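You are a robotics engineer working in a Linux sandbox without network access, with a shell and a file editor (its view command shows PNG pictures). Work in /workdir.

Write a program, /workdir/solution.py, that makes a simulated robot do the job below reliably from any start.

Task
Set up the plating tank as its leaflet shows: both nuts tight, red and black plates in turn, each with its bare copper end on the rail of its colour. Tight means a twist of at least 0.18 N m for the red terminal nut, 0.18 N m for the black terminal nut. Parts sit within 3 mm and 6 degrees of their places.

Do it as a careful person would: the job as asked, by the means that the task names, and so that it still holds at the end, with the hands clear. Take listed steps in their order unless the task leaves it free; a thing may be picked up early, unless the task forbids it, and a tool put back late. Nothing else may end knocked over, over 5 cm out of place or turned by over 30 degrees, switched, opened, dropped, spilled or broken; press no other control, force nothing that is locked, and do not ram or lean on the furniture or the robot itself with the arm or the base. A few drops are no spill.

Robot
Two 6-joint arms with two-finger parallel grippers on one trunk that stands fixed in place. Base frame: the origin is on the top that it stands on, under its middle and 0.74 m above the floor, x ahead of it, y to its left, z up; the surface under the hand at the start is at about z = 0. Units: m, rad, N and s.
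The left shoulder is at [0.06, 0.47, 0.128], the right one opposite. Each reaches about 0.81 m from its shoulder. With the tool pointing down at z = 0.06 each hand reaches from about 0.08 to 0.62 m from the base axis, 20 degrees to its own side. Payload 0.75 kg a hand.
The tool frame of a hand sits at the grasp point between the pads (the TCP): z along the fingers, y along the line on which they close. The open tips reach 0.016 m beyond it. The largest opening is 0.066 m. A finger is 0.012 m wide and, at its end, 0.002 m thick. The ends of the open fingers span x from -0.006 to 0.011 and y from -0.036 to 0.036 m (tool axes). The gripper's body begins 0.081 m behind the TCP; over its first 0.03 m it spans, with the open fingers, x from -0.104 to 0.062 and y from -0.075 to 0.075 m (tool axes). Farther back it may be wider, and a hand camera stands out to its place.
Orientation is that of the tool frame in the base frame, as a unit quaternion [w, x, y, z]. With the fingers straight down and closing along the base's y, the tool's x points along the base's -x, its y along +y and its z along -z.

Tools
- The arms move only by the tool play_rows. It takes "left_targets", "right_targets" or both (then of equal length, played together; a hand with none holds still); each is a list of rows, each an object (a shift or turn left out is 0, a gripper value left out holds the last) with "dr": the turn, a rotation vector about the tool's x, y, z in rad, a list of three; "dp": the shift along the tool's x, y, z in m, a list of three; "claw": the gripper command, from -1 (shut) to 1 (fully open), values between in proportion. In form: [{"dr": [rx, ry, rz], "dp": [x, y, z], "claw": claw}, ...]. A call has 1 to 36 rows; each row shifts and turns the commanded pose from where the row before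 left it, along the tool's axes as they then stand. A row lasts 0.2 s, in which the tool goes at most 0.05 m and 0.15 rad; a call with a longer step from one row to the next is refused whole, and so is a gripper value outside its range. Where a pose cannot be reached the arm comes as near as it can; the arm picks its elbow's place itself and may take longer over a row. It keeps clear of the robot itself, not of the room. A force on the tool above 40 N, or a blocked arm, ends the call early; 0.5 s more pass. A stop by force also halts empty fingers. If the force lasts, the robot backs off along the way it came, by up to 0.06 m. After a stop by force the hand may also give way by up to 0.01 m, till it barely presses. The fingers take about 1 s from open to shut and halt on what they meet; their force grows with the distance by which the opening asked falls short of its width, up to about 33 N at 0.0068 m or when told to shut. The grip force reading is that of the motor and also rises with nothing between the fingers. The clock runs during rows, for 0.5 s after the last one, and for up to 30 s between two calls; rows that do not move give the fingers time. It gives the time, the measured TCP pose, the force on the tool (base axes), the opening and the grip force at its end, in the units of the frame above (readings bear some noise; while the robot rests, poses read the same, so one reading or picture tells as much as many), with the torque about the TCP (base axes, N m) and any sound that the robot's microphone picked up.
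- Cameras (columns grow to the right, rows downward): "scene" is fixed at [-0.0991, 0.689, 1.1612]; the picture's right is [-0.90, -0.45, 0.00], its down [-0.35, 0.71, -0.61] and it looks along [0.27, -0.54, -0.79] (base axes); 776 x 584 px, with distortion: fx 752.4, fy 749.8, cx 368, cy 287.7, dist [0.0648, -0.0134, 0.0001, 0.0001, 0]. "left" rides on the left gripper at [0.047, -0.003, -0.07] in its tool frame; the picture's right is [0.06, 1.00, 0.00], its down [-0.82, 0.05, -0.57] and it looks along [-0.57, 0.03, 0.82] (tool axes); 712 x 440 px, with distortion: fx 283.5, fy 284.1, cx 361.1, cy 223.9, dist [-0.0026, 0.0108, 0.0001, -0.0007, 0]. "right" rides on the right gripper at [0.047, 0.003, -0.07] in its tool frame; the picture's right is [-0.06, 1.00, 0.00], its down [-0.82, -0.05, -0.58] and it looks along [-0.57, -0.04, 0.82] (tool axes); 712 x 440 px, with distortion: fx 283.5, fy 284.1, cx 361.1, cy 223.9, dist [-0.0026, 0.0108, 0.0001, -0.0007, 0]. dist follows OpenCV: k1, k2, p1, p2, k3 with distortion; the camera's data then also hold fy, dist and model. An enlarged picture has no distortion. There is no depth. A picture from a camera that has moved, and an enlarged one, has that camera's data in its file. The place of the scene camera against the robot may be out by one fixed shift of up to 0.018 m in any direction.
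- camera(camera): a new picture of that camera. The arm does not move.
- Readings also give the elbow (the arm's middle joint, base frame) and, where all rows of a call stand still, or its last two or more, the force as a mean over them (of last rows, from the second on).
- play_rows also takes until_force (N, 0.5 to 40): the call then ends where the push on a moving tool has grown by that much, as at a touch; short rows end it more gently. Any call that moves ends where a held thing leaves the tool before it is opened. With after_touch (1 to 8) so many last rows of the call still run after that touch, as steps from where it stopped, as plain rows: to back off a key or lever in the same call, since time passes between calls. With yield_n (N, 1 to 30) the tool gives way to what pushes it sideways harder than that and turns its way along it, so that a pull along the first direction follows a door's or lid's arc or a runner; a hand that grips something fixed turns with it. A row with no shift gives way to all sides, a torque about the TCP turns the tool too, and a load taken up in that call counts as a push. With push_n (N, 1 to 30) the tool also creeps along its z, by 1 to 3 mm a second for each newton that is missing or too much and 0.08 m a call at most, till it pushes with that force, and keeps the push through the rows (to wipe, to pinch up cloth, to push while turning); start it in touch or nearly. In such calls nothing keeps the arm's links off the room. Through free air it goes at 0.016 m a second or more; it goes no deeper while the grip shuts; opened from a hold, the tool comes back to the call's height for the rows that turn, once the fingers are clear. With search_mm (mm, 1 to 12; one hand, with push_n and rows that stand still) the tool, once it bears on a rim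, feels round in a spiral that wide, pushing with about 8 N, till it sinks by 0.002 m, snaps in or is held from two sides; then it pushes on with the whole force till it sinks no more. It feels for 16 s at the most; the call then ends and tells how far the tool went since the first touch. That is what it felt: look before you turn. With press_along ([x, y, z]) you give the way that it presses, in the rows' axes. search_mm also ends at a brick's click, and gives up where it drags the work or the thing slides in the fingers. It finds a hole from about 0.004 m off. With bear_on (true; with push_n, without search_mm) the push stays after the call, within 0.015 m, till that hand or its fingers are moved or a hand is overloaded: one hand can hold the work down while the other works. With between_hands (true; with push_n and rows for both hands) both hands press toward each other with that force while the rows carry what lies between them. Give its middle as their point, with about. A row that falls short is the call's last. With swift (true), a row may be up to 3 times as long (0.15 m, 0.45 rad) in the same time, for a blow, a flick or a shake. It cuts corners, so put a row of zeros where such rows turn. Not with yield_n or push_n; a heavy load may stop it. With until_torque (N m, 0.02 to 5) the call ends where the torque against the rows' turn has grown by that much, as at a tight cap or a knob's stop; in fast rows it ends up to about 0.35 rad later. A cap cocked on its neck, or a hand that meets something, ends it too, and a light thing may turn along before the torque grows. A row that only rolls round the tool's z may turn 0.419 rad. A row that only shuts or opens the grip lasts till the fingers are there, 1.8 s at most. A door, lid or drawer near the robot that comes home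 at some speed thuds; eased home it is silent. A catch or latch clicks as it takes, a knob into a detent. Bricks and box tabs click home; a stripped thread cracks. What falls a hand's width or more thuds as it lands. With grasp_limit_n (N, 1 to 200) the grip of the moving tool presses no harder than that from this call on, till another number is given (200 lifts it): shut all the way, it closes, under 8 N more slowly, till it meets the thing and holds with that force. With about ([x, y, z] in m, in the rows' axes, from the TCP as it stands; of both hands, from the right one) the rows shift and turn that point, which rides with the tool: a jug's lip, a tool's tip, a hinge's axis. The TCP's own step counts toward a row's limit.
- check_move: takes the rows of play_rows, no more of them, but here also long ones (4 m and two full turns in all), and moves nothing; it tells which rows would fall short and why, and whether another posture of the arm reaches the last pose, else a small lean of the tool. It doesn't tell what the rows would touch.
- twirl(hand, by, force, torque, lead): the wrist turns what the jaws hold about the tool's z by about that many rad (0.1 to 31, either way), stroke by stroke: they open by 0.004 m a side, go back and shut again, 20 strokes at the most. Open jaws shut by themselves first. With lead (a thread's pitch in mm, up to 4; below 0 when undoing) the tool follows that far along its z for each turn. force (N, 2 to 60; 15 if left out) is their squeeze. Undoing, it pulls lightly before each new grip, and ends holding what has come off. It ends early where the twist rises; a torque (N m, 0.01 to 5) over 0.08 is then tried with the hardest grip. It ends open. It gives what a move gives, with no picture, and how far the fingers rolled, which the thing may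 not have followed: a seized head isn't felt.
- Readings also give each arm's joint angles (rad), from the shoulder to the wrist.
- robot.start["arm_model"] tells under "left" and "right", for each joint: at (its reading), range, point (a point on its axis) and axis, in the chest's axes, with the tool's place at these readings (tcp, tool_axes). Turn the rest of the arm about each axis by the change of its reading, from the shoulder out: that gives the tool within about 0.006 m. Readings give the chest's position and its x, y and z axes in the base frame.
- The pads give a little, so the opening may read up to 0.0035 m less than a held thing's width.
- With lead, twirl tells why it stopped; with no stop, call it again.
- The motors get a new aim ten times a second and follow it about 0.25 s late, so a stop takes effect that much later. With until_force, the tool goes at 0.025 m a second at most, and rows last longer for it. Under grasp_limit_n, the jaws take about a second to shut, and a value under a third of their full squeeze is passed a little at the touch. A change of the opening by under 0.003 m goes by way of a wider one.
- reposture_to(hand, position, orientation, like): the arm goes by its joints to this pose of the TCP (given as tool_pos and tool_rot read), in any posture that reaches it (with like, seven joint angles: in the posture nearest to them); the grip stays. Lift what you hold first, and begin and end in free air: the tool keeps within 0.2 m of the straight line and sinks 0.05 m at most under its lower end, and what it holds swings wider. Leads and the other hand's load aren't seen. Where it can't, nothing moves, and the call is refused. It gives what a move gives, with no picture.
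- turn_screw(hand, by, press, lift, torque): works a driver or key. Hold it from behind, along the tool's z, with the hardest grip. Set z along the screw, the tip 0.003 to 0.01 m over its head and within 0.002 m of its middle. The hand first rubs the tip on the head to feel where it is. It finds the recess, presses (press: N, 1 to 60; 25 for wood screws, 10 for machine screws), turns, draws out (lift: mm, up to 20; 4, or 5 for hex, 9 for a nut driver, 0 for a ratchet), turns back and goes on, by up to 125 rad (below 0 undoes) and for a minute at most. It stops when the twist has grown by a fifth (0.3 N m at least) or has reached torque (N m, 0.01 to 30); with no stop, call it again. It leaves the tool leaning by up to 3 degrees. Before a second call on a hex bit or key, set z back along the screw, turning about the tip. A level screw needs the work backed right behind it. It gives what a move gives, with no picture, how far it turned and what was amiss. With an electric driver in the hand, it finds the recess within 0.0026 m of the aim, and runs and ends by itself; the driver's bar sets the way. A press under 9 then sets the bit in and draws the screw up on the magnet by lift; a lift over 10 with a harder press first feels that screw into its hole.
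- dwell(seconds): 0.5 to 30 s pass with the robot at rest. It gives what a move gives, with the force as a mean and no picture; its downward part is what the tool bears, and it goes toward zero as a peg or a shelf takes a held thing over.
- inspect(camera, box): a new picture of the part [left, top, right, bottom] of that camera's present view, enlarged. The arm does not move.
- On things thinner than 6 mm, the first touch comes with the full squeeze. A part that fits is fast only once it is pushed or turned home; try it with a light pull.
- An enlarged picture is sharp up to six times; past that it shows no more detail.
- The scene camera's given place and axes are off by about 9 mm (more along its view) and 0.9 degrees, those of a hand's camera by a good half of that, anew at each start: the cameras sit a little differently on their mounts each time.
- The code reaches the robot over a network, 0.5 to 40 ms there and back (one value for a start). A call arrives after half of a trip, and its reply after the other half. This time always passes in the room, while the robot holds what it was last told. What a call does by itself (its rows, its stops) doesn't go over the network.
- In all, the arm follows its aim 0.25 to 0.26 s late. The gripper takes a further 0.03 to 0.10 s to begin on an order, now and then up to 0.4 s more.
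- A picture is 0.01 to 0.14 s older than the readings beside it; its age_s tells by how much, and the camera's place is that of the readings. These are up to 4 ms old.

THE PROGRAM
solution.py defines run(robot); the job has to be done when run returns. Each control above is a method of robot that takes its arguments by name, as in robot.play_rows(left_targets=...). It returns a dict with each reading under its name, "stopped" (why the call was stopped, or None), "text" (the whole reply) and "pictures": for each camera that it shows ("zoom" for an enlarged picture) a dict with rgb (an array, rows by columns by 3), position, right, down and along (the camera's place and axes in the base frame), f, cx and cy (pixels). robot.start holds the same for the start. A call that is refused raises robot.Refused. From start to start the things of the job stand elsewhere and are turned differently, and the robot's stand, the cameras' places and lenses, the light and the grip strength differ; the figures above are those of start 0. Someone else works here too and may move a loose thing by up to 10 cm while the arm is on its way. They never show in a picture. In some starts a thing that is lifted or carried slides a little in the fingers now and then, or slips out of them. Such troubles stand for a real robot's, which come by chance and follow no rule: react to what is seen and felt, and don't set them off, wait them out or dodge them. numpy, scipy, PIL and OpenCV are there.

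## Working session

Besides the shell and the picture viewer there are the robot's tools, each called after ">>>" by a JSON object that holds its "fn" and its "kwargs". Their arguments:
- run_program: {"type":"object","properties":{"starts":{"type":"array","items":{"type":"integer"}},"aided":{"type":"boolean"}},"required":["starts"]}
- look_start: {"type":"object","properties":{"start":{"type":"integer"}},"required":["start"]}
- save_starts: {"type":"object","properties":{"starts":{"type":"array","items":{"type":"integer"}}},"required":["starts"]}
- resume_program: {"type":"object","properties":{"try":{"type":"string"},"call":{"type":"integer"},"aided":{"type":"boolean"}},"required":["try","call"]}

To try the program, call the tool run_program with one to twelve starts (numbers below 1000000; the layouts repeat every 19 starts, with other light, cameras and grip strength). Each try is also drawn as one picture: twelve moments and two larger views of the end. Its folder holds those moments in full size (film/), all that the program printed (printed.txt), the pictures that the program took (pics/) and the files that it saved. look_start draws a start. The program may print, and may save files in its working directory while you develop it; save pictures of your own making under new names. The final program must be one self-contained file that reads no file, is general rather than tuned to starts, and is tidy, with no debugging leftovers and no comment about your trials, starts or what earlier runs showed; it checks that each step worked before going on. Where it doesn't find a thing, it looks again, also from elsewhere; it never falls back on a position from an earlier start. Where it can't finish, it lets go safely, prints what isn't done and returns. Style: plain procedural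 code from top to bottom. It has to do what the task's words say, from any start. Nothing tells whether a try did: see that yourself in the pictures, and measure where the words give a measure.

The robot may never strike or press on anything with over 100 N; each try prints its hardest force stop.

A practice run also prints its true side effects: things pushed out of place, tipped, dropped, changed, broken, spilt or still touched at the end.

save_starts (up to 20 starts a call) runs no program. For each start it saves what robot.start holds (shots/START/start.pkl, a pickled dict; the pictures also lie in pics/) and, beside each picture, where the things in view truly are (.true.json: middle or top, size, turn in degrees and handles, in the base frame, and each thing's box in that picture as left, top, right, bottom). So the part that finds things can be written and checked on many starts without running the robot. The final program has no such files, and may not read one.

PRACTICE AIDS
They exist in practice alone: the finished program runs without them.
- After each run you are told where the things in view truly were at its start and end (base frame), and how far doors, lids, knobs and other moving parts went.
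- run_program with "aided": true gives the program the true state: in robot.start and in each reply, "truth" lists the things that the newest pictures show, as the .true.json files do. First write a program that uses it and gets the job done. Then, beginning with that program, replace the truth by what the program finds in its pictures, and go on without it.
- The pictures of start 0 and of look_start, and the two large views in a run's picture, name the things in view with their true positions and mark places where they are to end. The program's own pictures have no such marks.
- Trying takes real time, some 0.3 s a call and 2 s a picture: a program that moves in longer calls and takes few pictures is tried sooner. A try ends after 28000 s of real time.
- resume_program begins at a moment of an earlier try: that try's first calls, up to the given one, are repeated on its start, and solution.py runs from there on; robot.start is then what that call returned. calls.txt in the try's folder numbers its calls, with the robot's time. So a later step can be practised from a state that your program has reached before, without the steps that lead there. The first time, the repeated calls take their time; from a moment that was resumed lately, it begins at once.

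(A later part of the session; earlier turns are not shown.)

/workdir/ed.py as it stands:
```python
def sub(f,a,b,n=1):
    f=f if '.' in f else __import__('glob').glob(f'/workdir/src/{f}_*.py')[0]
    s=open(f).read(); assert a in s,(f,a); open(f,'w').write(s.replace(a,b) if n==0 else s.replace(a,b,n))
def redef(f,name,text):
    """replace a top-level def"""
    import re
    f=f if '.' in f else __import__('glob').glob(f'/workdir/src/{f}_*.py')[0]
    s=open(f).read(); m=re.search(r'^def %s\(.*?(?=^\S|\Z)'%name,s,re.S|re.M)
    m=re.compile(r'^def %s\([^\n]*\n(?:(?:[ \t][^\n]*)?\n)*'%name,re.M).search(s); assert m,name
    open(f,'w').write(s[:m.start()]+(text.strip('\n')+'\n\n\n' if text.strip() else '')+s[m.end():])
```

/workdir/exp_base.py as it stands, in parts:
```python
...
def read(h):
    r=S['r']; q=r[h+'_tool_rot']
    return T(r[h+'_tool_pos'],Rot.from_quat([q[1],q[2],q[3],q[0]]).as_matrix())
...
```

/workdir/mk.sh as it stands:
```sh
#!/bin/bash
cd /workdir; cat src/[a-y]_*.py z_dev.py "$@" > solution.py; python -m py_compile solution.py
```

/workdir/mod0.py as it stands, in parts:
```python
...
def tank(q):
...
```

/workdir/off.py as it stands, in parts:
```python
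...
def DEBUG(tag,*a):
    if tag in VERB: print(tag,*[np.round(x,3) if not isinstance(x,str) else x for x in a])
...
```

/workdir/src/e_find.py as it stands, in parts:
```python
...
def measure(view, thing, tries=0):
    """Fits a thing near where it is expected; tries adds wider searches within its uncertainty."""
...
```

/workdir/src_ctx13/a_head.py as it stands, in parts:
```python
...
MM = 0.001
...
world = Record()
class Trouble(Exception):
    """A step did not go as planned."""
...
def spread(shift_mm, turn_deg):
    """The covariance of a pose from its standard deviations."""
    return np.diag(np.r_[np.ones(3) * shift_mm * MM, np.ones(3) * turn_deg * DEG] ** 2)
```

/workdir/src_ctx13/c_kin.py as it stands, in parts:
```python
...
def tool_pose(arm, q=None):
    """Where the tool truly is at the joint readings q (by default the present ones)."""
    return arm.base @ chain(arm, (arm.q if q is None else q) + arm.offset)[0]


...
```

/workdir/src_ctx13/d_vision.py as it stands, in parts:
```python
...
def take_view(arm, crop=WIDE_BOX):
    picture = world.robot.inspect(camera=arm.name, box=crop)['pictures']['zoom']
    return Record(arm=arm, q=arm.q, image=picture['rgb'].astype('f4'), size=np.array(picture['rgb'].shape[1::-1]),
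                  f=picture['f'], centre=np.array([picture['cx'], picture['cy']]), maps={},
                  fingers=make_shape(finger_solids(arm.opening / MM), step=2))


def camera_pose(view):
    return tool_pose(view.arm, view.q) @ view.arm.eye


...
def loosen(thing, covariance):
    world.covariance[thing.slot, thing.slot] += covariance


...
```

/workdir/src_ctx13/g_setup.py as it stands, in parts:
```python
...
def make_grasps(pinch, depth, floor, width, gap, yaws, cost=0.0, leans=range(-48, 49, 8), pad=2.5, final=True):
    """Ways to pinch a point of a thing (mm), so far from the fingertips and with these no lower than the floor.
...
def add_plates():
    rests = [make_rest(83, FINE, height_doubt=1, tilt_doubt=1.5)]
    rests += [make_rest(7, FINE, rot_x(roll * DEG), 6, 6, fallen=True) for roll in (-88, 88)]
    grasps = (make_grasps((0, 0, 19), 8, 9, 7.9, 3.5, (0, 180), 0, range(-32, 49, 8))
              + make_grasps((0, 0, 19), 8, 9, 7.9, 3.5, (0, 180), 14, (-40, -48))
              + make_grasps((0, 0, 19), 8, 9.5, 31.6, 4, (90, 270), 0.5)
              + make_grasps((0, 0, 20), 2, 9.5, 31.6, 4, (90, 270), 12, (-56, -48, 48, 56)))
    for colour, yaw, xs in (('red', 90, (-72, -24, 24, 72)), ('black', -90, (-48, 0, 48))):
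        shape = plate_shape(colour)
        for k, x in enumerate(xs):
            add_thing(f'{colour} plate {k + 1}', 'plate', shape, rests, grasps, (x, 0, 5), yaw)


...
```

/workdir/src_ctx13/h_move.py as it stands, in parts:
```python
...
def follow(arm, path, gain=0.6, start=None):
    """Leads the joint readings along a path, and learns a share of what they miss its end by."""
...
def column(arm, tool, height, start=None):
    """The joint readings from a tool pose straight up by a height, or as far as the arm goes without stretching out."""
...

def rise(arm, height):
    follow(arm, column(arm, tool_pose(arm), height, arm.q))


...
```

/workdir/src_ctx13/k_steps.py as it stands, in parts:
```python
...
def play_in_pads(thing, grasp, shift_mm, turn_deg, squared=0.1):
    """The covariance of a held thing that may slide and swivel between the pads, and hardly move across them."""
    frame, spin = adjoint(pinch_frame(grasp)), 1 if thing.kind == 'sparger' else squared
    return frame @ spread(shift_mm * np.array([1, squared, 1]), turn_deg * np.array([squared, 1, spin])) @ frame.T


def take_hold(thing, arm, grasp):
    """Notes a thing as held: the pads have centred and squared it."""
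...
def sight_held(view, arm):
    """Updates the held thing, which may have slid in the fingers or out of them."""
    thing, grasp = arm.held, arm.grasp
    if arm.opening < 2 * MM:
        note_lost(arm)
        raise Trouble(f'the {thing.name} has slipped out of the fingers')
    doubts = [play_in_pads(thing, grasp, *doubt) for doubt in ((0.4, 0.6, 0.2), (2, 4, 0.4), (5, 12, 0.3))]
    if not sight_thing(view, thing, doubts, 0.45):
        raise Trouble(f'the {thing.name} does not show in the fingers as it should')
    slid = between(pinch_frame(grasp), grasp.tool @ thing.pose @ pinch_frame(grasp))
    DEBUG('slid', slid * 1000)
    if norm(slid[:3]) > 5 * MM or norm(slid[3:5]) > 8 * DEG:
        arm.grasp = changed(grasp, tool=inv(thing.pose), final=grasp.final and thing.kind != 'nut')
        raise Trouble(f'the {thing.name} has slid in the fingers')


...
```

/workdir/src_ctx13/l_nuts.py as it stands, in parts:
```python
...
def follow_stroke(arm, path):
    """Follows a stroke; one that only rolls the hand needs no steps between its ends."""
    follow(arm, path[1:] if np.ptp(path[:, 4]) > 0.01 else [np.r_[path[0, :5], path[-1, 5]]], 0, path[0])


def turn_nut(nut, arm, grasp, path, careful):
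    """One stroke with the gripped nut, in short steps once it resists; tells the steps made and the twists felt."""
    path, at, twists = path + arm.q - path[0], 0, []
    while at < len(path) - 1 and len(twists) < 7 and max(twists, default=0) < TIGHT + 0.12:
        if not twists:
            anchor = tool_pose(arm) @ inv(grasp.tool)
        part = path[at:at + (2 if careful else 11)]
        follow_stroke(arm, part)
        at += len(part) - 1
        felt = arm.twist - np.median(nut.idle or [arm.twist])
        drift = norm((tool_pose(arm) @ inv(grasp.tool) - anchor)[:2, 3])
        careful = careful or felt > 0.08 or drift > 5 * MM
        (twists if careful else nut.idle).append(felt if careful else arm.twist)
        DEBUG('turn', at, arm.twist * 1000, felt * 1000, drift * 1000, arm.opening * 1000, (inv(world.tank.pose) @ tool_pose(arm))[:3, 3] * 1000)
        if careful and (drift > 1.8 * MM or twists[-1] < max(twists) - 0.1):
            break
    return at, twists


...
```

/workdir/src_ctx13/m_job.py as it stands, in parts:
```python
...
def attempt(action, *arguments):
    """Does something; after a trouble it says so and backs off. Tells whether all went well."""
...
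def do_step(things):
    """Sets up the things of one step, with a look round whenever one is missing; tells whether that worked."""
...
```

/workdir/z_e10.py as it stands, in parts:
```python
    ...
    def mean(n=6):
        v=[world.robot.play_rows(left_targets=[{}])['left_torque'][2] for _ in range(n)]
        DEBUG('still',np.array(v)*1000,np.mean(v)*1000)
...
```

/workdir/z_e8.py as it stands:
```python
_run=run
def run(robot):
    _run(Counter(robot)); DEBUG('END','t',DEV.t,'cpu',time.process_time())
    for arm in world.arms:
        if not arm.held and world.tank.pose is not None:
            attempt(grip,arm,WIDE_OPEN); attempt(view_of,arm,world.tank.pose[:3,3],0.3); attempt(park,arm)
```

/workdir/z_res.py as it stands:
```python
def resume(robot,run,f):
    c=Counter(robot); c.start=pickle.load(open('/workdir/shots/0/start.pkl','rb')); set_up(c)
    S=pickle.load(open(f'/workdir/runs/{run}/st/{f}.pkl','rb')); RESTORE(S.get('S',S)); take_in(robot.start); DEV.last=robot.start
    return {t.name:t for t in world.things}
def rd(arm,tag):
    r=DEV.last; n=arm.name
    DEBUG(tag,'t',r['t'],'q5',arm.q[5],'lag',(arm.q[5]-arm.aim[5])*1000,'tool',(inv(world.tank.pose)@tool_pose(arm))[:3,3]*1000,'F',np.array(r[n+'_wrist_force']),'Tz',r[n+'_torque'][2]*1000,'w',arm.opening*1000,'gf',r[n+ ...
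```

```bash
cd /workdir; cat > e15.py <<'EOF'
from ed import *
sub('g','''(0, 180), 0, range(-32, 49, 8))
''','''(0, 180), 0, range(-16, 49, 8))
              + make_grasps((0, 0, 19), 8, 9, 7.9, 3.5, (0, 180), 5, (-24, -32))
''')
sub('h','''def rise(arm, height):
    follow(arm, column(arm, tool_pose(arm), height, arm.q))''','''def rise(arm, height, gain=0.6):
    follow(arm, column(arm, tool_pose(arm), height, arm.q), gain)''')
sub('l','''def turn_nut(''','''def stud_lift(nut, view):
    """How far a picture shows the tank lifted at a nut's stud."""
    covariance = world.covariance.copy()
    loosen(world.tank, spread(3, 1))
    seen = camera_pose(view) @ measure(view, world.tank).placed
    world.covariance = covariance
    return ((seen - world.tank.pose) @ nut.place)[2, 3]


def try_thread(nut, arm, grasp, path):
    """Pulls lightly at a nut that was just turned along a path; if it comes away from the tank, it stays in hand."""
    level = tool_pose(arm)[2, 3]
    rise(arm, 4.5 * MM, gain=0)
    risen = tool_pose(arm)[2, 3] - level
    DEBUG('tug', nut.name, risen * 1000)
    if risen > 2.4 * MM and risen - stud_lift(nut, take_view(arm)) > 2.4 * MM:
        nut.pose = tool_pose(arm) @ inv(grasp.tool)
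        take_hold(nut, arm, grasp)
        follow_stroke(arm, path[::-1] + arm.q - path[-1])
        raise Trouble(f'the {nut.name} has not caught the thread')
    follow(arm, path[-1:], gain=0)


def turn_nut(''')
sub('l','''        if careful and (drift > 1.8''','''        if at == len(part) - 1 and not nut.turned:
            try_thread(nut, arm, grasp, part)
        if careful and (drift > 1.8''')
EOF
python e15.py; cat > z_e20.py <<'EOF'
def run(robot):
    T=resume(robot,'038_start215','c484'); nut=T['black nut']; arm=world.arms[0]; grasp=arm.grasp
    attempt(tighten,nut,arm,grasp)
    print(do_step([nut]))
EOF
./mk.sh z_res.py z_e20.py
```

```text
(no output)
```

>>> {"fn": "resume_program", "kwargs": {"try": "038_start215", "call": 484}}

```text
start 215: the program ran to its end; ended at 993 s after 190 calls; force stops 0; side effects: none; picture: runs/043_start215/film.png
truly, at the start (base frame, m): plating tank middle [0.263, -0.034, 0.054], turned -179.0 degrees; air sparger middle [0.318, 0.284, 0.069], turned 1.0 degrees; red bus rail middle [0.366, 0.477, 0.007], turned 163.0 degrees; black bus rail middle [0.353, 0.355, 0.023], turned 1.0 degrees; anode plate middle [0.272, -0.19, 0.062], turned -76.0 degrees; cathode plate middle [0.303, -0.314, 0.062], turned -76.0 degrees; anode plate middle [0.28, -0.221, 0.062], turned -76.0 degrees; cathode plate middle [0.311, -0.345, 0.062], turned -76.0 degrees; anode plate middle [0.288, -0.252, 0.062], turned -76.0 degrees; cathode plate middle [0.319, -0.376, 0.062], turned -76.0 degrees; anode plate middle [0.295, -0.283, 0.062], turned -76.0 degrees; immersion heater middle [0.396, 0.214, 0.053], turned -89.0 degrees; stem thermometer middle [0.341, 0.213, 0.053], turned -89.0 degrees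; reference probe middle [0.291, 0.212, 0.053], turned -89.0 degrees; red terminal nut middle [0.464, 0.208, 0.017], turned 0.0 degrees; black terminal nut middle [0.512, 0.382, 0.013], turned -89.0 degrees
truly, at the end (base frame, m): plating tank middle [0.264, -0.036, 0.054], turned -178.0 degrees; air sparger middle [0.263, -0.036, 0.077], turned -178.0 degrees; red bus rail middle [0.266, -0.087, 0.103], turned -178.0 degrees; black bus rail middle [0.262, 0.013, 0.103], turned -178.0 degrees; anode plate middle [0.272, -0.19, 0.062], turned -76.0 degrees; cathode plate middle [0.303, -0.314, 0.062], turned -76.0 degrees; anode plate middle [0.28, -0.221, 0.062], turned -76.0 degrees; cathode plate middle [0.311, -0.345, 0.062], turned -76.0 degrees; anode plate middle [0.288, -0.252, 0.062], turned -76.0 degrees; cathode plate middle [0.319, -0.376, 0.062], turned -76.0 degrees; anode plate middle [0.295, -0.283, 0.062], turned -76.0 degrees; immersion heater middle [0.396, 0.214, 0.053], turned -89.0 degrees; stem thermometer middle [0.341, 0.213, 0.053], turned -89.0 degrees; reference probe middle [0.291, 0.212, 0.053], turned -89.0 degrees; red terminal nut middle [0.161, -0.09, 0.109], turned -17.0 degrees; black terminal nut middle [0.158, 0.01, 0.109], turned 64.0 degrees
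Trouble: the black nut has not caught the thread.
Trouble: the black nut has not caught the thread.
True
```

```bash
cd /workdir; grep -v "^follow\|^turn\|^lower\|^settle" runs/043_start215/debug.txt | cut -c1-150 | head -70
```

```text
tug black nut 5.92
view 1 left call 487 [158.7   6.9 138.8]
TROUBLE the black nut has not caught the thread
===== black nut call 489 t 755.3 cpu 1.33
plan black nut left 0 195 0.61 direct
view 2 left call 491 [158.7   8.7 176.2]
sight black nut 0 1.0 0.06 0.08 0.75 [  1.    0.4   0.2   6.6 -24.7   0. ] [ 2.  1.  2. 14. 36. 11.]
slid [ -0.7   0.1  -0.2  -0.1 -25.4  -0. ]
sight tank 0 0.74 0.7 0.72 2.19 [-0.4  0.2  0.2 -1.8 -0.   2.5] [0. 0. 0. 3. 3. 3.]
view 3 left call 493 [159.2   8.2 158. ]
sight black nut 0 0.8 0.05 0.07 0.32 [  0.1   0.1   0.    4.1 -15.9  -0. ] [ 1.  0.  1. 13. 30. 11.]
sight black nut 1 0.95 0.06 0.08 1.09 [  1.4   0.3  -1.2  10.8 -62.4  -0.1] [ 2.  1.  2. 35. 74. 30.]
sight black nut 2 0.97 0.06 0.08 0.4 [  2.3   0.6  -2.   21.2 -91.9   0.5] [  6.   2.   5.  83. 206.  64.]
slid [  -1.8    0.2    1.8    3.1 -118.9   -0.5]
sight tank 0 0.69 0.54 0.56 0.97 [-0.2  0.1  0.1 -1.1  0.4  2.2] [0. 0. 0. 3. 3. 3.]
view 4 left call 497 [159.2   8.5 143.1]
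sight black nut 0 0.88 0.06 0.08 0.02 [ 0.1  0.  -0.1 -1.4 -4.1  0.4] [ 1.  1.  1. 36. 38. 64.]
slid [  -1.8    0.2    1.9    5.4 -122.4   -0.8]
sight tank 0 0.65 0.4 0.41 1.49 [ 0.3 -0.2 -0.3 -0.5  1.2  0.7] [0. 0. 0. 3. 3. 3.]
sight tank 1 0.62 0.38 0.39 1.07 [ 0.5 -0.4 -0.4 -1.   1.6 -4.6] [2. 2. 1. 4. 3. 9.]
sight tank 2 0.63 0.39 0.4 0.92 [ 0.5 -0.4 -0.7 -4.9  2.5 -4.8] [ 5.  5.  1.  7.  7. 26.]
line_up black nut 8.0 0.69
left black nut -1.69 [-0.2 -0.7 -1.6 -1.1  0.4  0.2]
===== black nut on stud call 503 t 766.9 cpu 2.98
tug black nut 5.9
view 5 left call 506 [158.3   7.  139.4]
TROUBLE the black nut has not caught the thread
===== black nut call 508 t 773.8 cpu 3.34
plan black nut left 0 195 0.61 direct
view 6 left call 510 [157.4   7.2 176.7]
sight black nut 0 0.95 0.06 0.08 0.69 [  1.    0.4   0.1   6.2 -23.4   0. ] [ 2.  1.  2. 14. 36. 11.]
slid [ -0.7   0.1  -0.1   0.  -24.   -0. ]
sight tank 0 0.74 0.69 0.7 0.74 [-0.2  0.1 -0.  -1.5 -0.9  1.1] [1. 1. 1. 3. 3. 3.]
view 7 left call 512 [159.5   7.3 156.4]
sight black nut 0 0.8 0.05 0.07 0.35 [  0.1   0.1   0.1   4.3 -16.5  -0. ] [ 1.  0.  1. 13. 30. 11.]
sight black nut 1 0.9 0.06 0.08 1.03 [  1.4   0.3  -1.   10.1 -63.4  -0. ] [ 2.  1.  2. 35. 74. 30.]
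sight black nut 2 0.9 0.06 0.08 0.27 [  1.7   0.3  -1.3   9.5 -84.4   0.2] [  6.   2.   5.  83. 206.  64.]
slid [ -0.6   0.1  -0.1   0.1 -40.8  -0. ]
sight tank 0 0.74 0.57 0.58 1.14 [-0.2  0.3  0.2 -0.9  0.1  1.1] [0. 0. 0. 3. 3. 3.]
view 8 left call 519 [158.    7.2 141. ]
sight black nut 0 0.8 0.05 0.07 0.22 [  0.1   0.1  -0.    3.  -11.    0. ] [ 1.  0.  1. 12. 26. 11.]
sight black nut 1 0.9 0.06 0.08 0.73 [  1.1   0.2  -1.    6.2 -47.2  -0.1] [ 2.  1.  2. 35. 72. 30.]
sight black nut 2 0.9 0.06 0.08 0.28 [  1.7   0.2  -1.5   0.3 -68.3   0.3] [  6.   2.   5.  83. 205.  64.]
slid [ -0.5   0.1  -0.1  -0.  -52.   -0. ]
sight tank 0 0.56 0.34 0.35 1.24 [-0.3 -0.1  0.3 -0.4  0.3  0. ] [0. 0. 0. 3. 2. 3.]
sight tank 1 0.6 0.36 0.37 0.24 [-0.5 -0.1  0.2 -0.6  0.3  0.7] [2. 2. 1. 4. 3. 9.]
sight tank 2 0.64 0.39 0.4 0.19 [-0.5 -0.1  0.2 -2.5  1.2  0.7] [ 5.  5.  1.  7.  7. 26.]
line_up black nut 8.0 1.15
view 9 left call 521 [159.1   7.7 139.9]
sight black nut 0 0.85 0.05 0.07 0.12 [ 0.   0.   0.   2.1 -7.3  0. ] [ 1.  0.  1. 11. 23. 12.]
slid [ -0.5   0.1  -0.1  -0.2 -59.5  -0. ]
sight tank 0 0.6 0.36 0.37 0.19 [-0.1  0.1  0.1 -0.4  0.1  0.2] [0. 0. 0. 3. 2. 3.]
sight tank 1 0.61 0.36 0.37 0.07 [-0.1  0.1  0.1 -0.5  0.2  0.3] [2. 2. 1. 4. 3. 9.]
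sight tank 2 0.65 0.39 0.4 0.1 [-0.1  0.1  0.1 -2.   0.9  0.4] [ 5.  5.  1.  7.  7. 26.]
line_up black nut 8.0 0.51
left black nut -0.42 [ 0.6  0.3 -0.5  0.8  2.7  2.4]
===== black nut on stud call 527 t 789.2 cpu 5.63
tug black nut 0.01
view 10 left call 540 [157.7   7.7 135.4]
sight tank 0 0.86 0.62 0.63 11.49 [ 0.  -0.8 -0.1 -5.8 -0.5 -5.1] [0. 0. 0. 3. 2. 3.]
sight black nut 0 0.73 0.06 0.08 4.83 [ 0.9  0.3  0.9 -1.2  4.3 -1. ] [ 1.  0.  1. 10. 10. 10.]
stroke black nut 4.26 0.0 [104.  -50.5  11.1] []
gripped black nut 24.1 25.6 [ 0.5 -0.1  0.2 -1.4 -0.9 -0.5] 30.0
view 11 left call 554 [157.8   7.6 131.2]
sight tank 0 0.87 0.6 0.61 1.59 [-0.   0.4 -0.1 -2.2  0.2  0. ] [0. 0. 0. 3. 2. 3.]
sight black nut 0 0.87 0.07 0.09 0.84 [ 0.3  0.3 -0.3 -2.1  2.6 -0.3] [ 0.  0.  1. 10. 10. 10.]
stroke black nut 8.52 -0.91 [104.1 -50.2  10.1] []
gripped black nut 24.1 25.6 [-0.5  0.   0.4 -0.9 -6.9  1.4] 30.2
view 12 left call 571 [159.1   8.9 131. ]
sight tank 0 0.87 0.61 0.62 2.59 [-0.1  0.1 -0.1 -3.7  0.4 -0.4] [0. 0. 0. 2. 2. 3.]
```

```bash
cd /workdir; cat > t58.py <<'EOF'
import glob,re,numpy as np,collections
q0=[];fin=[]
for r in sorted(glob.glob('runs/02[79]_*')+glob.glob('runs/03[23678]_*')):
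    L=[l for l in open(r+'/debug.txt').read().split('\n')]; blk=[]; prev=None; lastslid=None
    for l in L:
        if l.startswith('view'): blk=[]; v=l.split()[1]
        elif l.startswith('gripped'): prev=None
        elif l.startswith('sight') and ' nut ' in l: blk.append(l.split()[4])
        elif l.startswith('slid') and blk:
            s=np.array(l[l.index('[')+1:l.index(']')].split(),float); q0.append(float(blk[0])); lastslid=s
            if len(blk)>1 and (prev is None or np.linalg.norm((s-prev)[:3])>0.8): print(r[5:],v,blk,prev is None,(s if prev is None else s-prev).round(1))
            prev=s; blk=[]
        elif 'on stud' in l: fin.append(lastslid)
print(np.percentile(q0,[1,5,10,25,50])); fin=np.array(fin); print(len(fin),fin.mean(0).round(1),fin.std(0).round(1))
EOF
python t58.py
```

```text
027_start152 79 ['0.76', '0.76', '0.77'] True [-0.4 -0.2 -0.8 -0.3 -6.9  0. ]
027_start154 86 ['0.69', '0.65', '0.8'] True [ 1.3 -0.  -2.9  4.8 10.6 -1.3]
027_start154 128 ['0.57', '0.57', '0.63'] True [  0.7  -0.   -1.4   0.  -13.8   0. ]
027_start155 57 ['0.61', '0.66', '0.66'] True [-0.5  0.1  1.1  0.1 -9.5 -0. ]
027_start157 42 ['0.66', '0.72', '0.81'] False [-0.7  0.   1.  -6.8 -7.9 -0.1]
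027_start158 45 ['0.65', '0.6', '0.63'] True [-0.3  0.2 -1.8 -0.  -4.4 -0. ]
027_start160 88 ['0.79', '0.84', '0.84'] True [-2.2  0.1 -1.4  0.2  2.5  0. ]
027_start160 96 ['0.79', '0.79', '0.94'] True [-0.8  0.  -0.9  0.3  7.8  0. ]
027_start164 64 ['0.46', '0.46', '0.51'] True [ 0.1 -0.   0.5  0.4  5.5 -0. ]
027_start166 52 ['0.66', '0.61', '0.68'] True [ -1.   -0.1  -2.6  -0.5 -12.3  -0.1]
027_start166 60 ['0.74', '0.85'] True [-0.7 -0.1 -3.5  3.2  7.4  0. ]
027_start169 65 ['0.52', '0.59', '0.67'] True [ -2.3  -0.2  -1.7  -5.6 -53.2   0.1]
027_start169 68 ['0.75', '0.95'] False [ 1.   0.1 -1.5  0.2 29.7 -1.3]
027_start170 71 ['0.75', '0.75', '0.8'] True [-0.1 -0.1  0.3 -0.6  9.2  0. ]
027_start170 79 ['0.68', '0.73', '0.78'] True [ -2.7   0.   -0.1 -14.5 -11.1  -0. ]
029_start172 78 ['0.6', '0.7', '0.7'] False [ -0.5   0.    0.7  -2.2 -18.    0. ]
029_start172 80 ['0.55', '0.55', '0.66'] False [ 1.1  0.  -1.4  2.6 33.8  0. ]
029_start173 116 ['0.51', '0.95'] False [ 0.2  0.2  1.2 -7.1 93.4  2. ]
029_start180 61 ['0.54', '0.57', '0.63'] False [ -1.2   0.2   2.2   6.  -44.9  -0.9]
029_start180 67 ['0.64', '0.64', '0.75'] True [ 1.5  0.1 -1.   0.5 13.5 -0.3]
029_start181 75 ['0.55', '0.7', '0.65'] True [ 1.8  0.2 -1.1 -1.   6.5  0. ]
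029_start182 85 ['0.77', '0.78', '0.77'] True [ 1.3 -0.1 -1.  -0.6 -7.1  0.2]
029_start183 39 ['0.71', '0.71', '0.84'] True [-0.5 -0.1  0.3  0.3 -5.8  0. ]
029_start183 42 ['0.79', '0.84', '0.9'] False [ 0.4  0.  -0.7 -2.6  9.2  0. ]
029_start183 56 ['0.5', '0.7', '0.71'] True [ 1.  -0.1 -1.1 -1.1 15.5  0. ]
029_start183 59 ['0.46', '0.46', '0.7'] False [ -1.3   0.1   2.   -7.3 -25.    0.2]
029_start183 65 ['0.7', '0.76', '0.75'] True [-0.8  0.   0.2  0.2  9.6  0. ]
029_start183 68 ['0.65', '0.7', '0.76'] False [ 0.3 -0.1 -0.8 13.1 24.  -0.1]
029_start186 40 ['0.66', '0.78', '0.73'] False [ -0.4   0.1   0.7  -0.8 -18.3  -0.1]
029_start186 46 ['0.64', '0.64', '0.71'] True [ -2.5  -0.   -3.5  -0.2 -12.1  -0. ]
032_start190 51 ['0.77', '0.79', '0.91'] False [ 0.7 -0.1 -1.1 10.8 10.   1. ]
032_start190 65 ['0.66', '0.71', '0.8'] True [ 0.8 -0.2 -0.8  9.9 -5.   0. ]
032_start191 101 ['0.7', '0.7', '0.81'] True [ -2.4   0.2   2.7 -13.4 -60.8   3. ]
032_start191 102 ['0.73', '0.88'] False [ 0.8  0.  -1.1 -3.9 23.   1.5]
032_start194 37 ['0.75', '0.85', '0.85'] True [-0.8  0.1 -1.1  0.2 -9.8 -0. ]
032_start196 86 ['0.52', '0.63', '0.7'] True [ 0.1  0.2 -3.5  0.1 -0.3 -0. ]
032_start197 57 ['0.59', '0.59', '0.84'] False [ -1.3   0.2   2.  -12.2 -34.2   0.3]
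032_start197 66 ['0.75', '0.9'] False [ 0.8  0.1 -1.   0.6 12.1  0. ]
032_start197 84 ['0.55', '0.6', '0.65'] True [-0.7  0.1 -1.2  0.7  8.4 -0.4]
032_start197 87 ['0.68', '0.89'] False [ 0.7  0.1 -0.9 -2.6 10.5  0.2]
032_start199 62 ['0.75', '0.85', '0.85'] False [-1.5 -0.1  5.1 -0.2 10.1  0. ]
032_start200 48 ['0.65', '0.65', '0.75'] True [ -0.6   0.1  -0.5  -1.4 -18.4  -0.1]
032_start200 72 ['0.4', '0.5', '0.55'] True [ 0.7 -0.  -0.5  1.5 -3.8 -0. ]
038_start214 38 ['0.7', '0.86'] True [  1.    0.   -2.2   1.3 -10.4  -0. ]
038_start215 40 ['0.65', '0.65', '0.74'] False [ 0.3  0.   2.3 -7.6  7.9  0. ]
038_start215 46 ['0.71', '0.76', '0.76'] True [ 0.6 -0.1  3.6  0.3 -3.4 -0. ]
038_start217 45 ['0.39', '0.89'] False [ 0.3  0.   2.2 -2.9 34.2  0. ]
038_start219 73 ['0.65', '0.65', '0.7'] True [-0.2  0.  -1.7 -0.2  7.6 -0. ]
038_start222 56 ['0.7', '0.8'] True [-0.3  0.1 -1.2 -2.7 -5.7  0.4]
[0.5    0.6035 0.677  0.81   0.9   ]
95 [ 0.2  0.  -0.9 -0.8 -6.1  0.1] [ 0.9  0.1  1.4  4.4 14.1  0.9]
```

```bash
cd /workdir; cat > e16.py <<'EOF'
from ed import *
sub('k','''    doubts = [play_in_pads(thing, grasp, *doubt) for doubt in ((0.4, 0.6, 0.2), (2, 4, 0.4), (5, 12, 0.3))]
''','''    swivel = 0.3 if thing.kind == 'nut' and grasp.final else 1
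    doubts = [play_in_pads(thing, grasp, shift, turn * swivel, squared)
              for shift, turn, squared in ((0.4, 0.6, 0.2), (2, 4, 0.4), (5, 12, 0.3))]
''')
EOF
python e16.py; ./mk.sh z_e8.py
```

```text
(no output)
```

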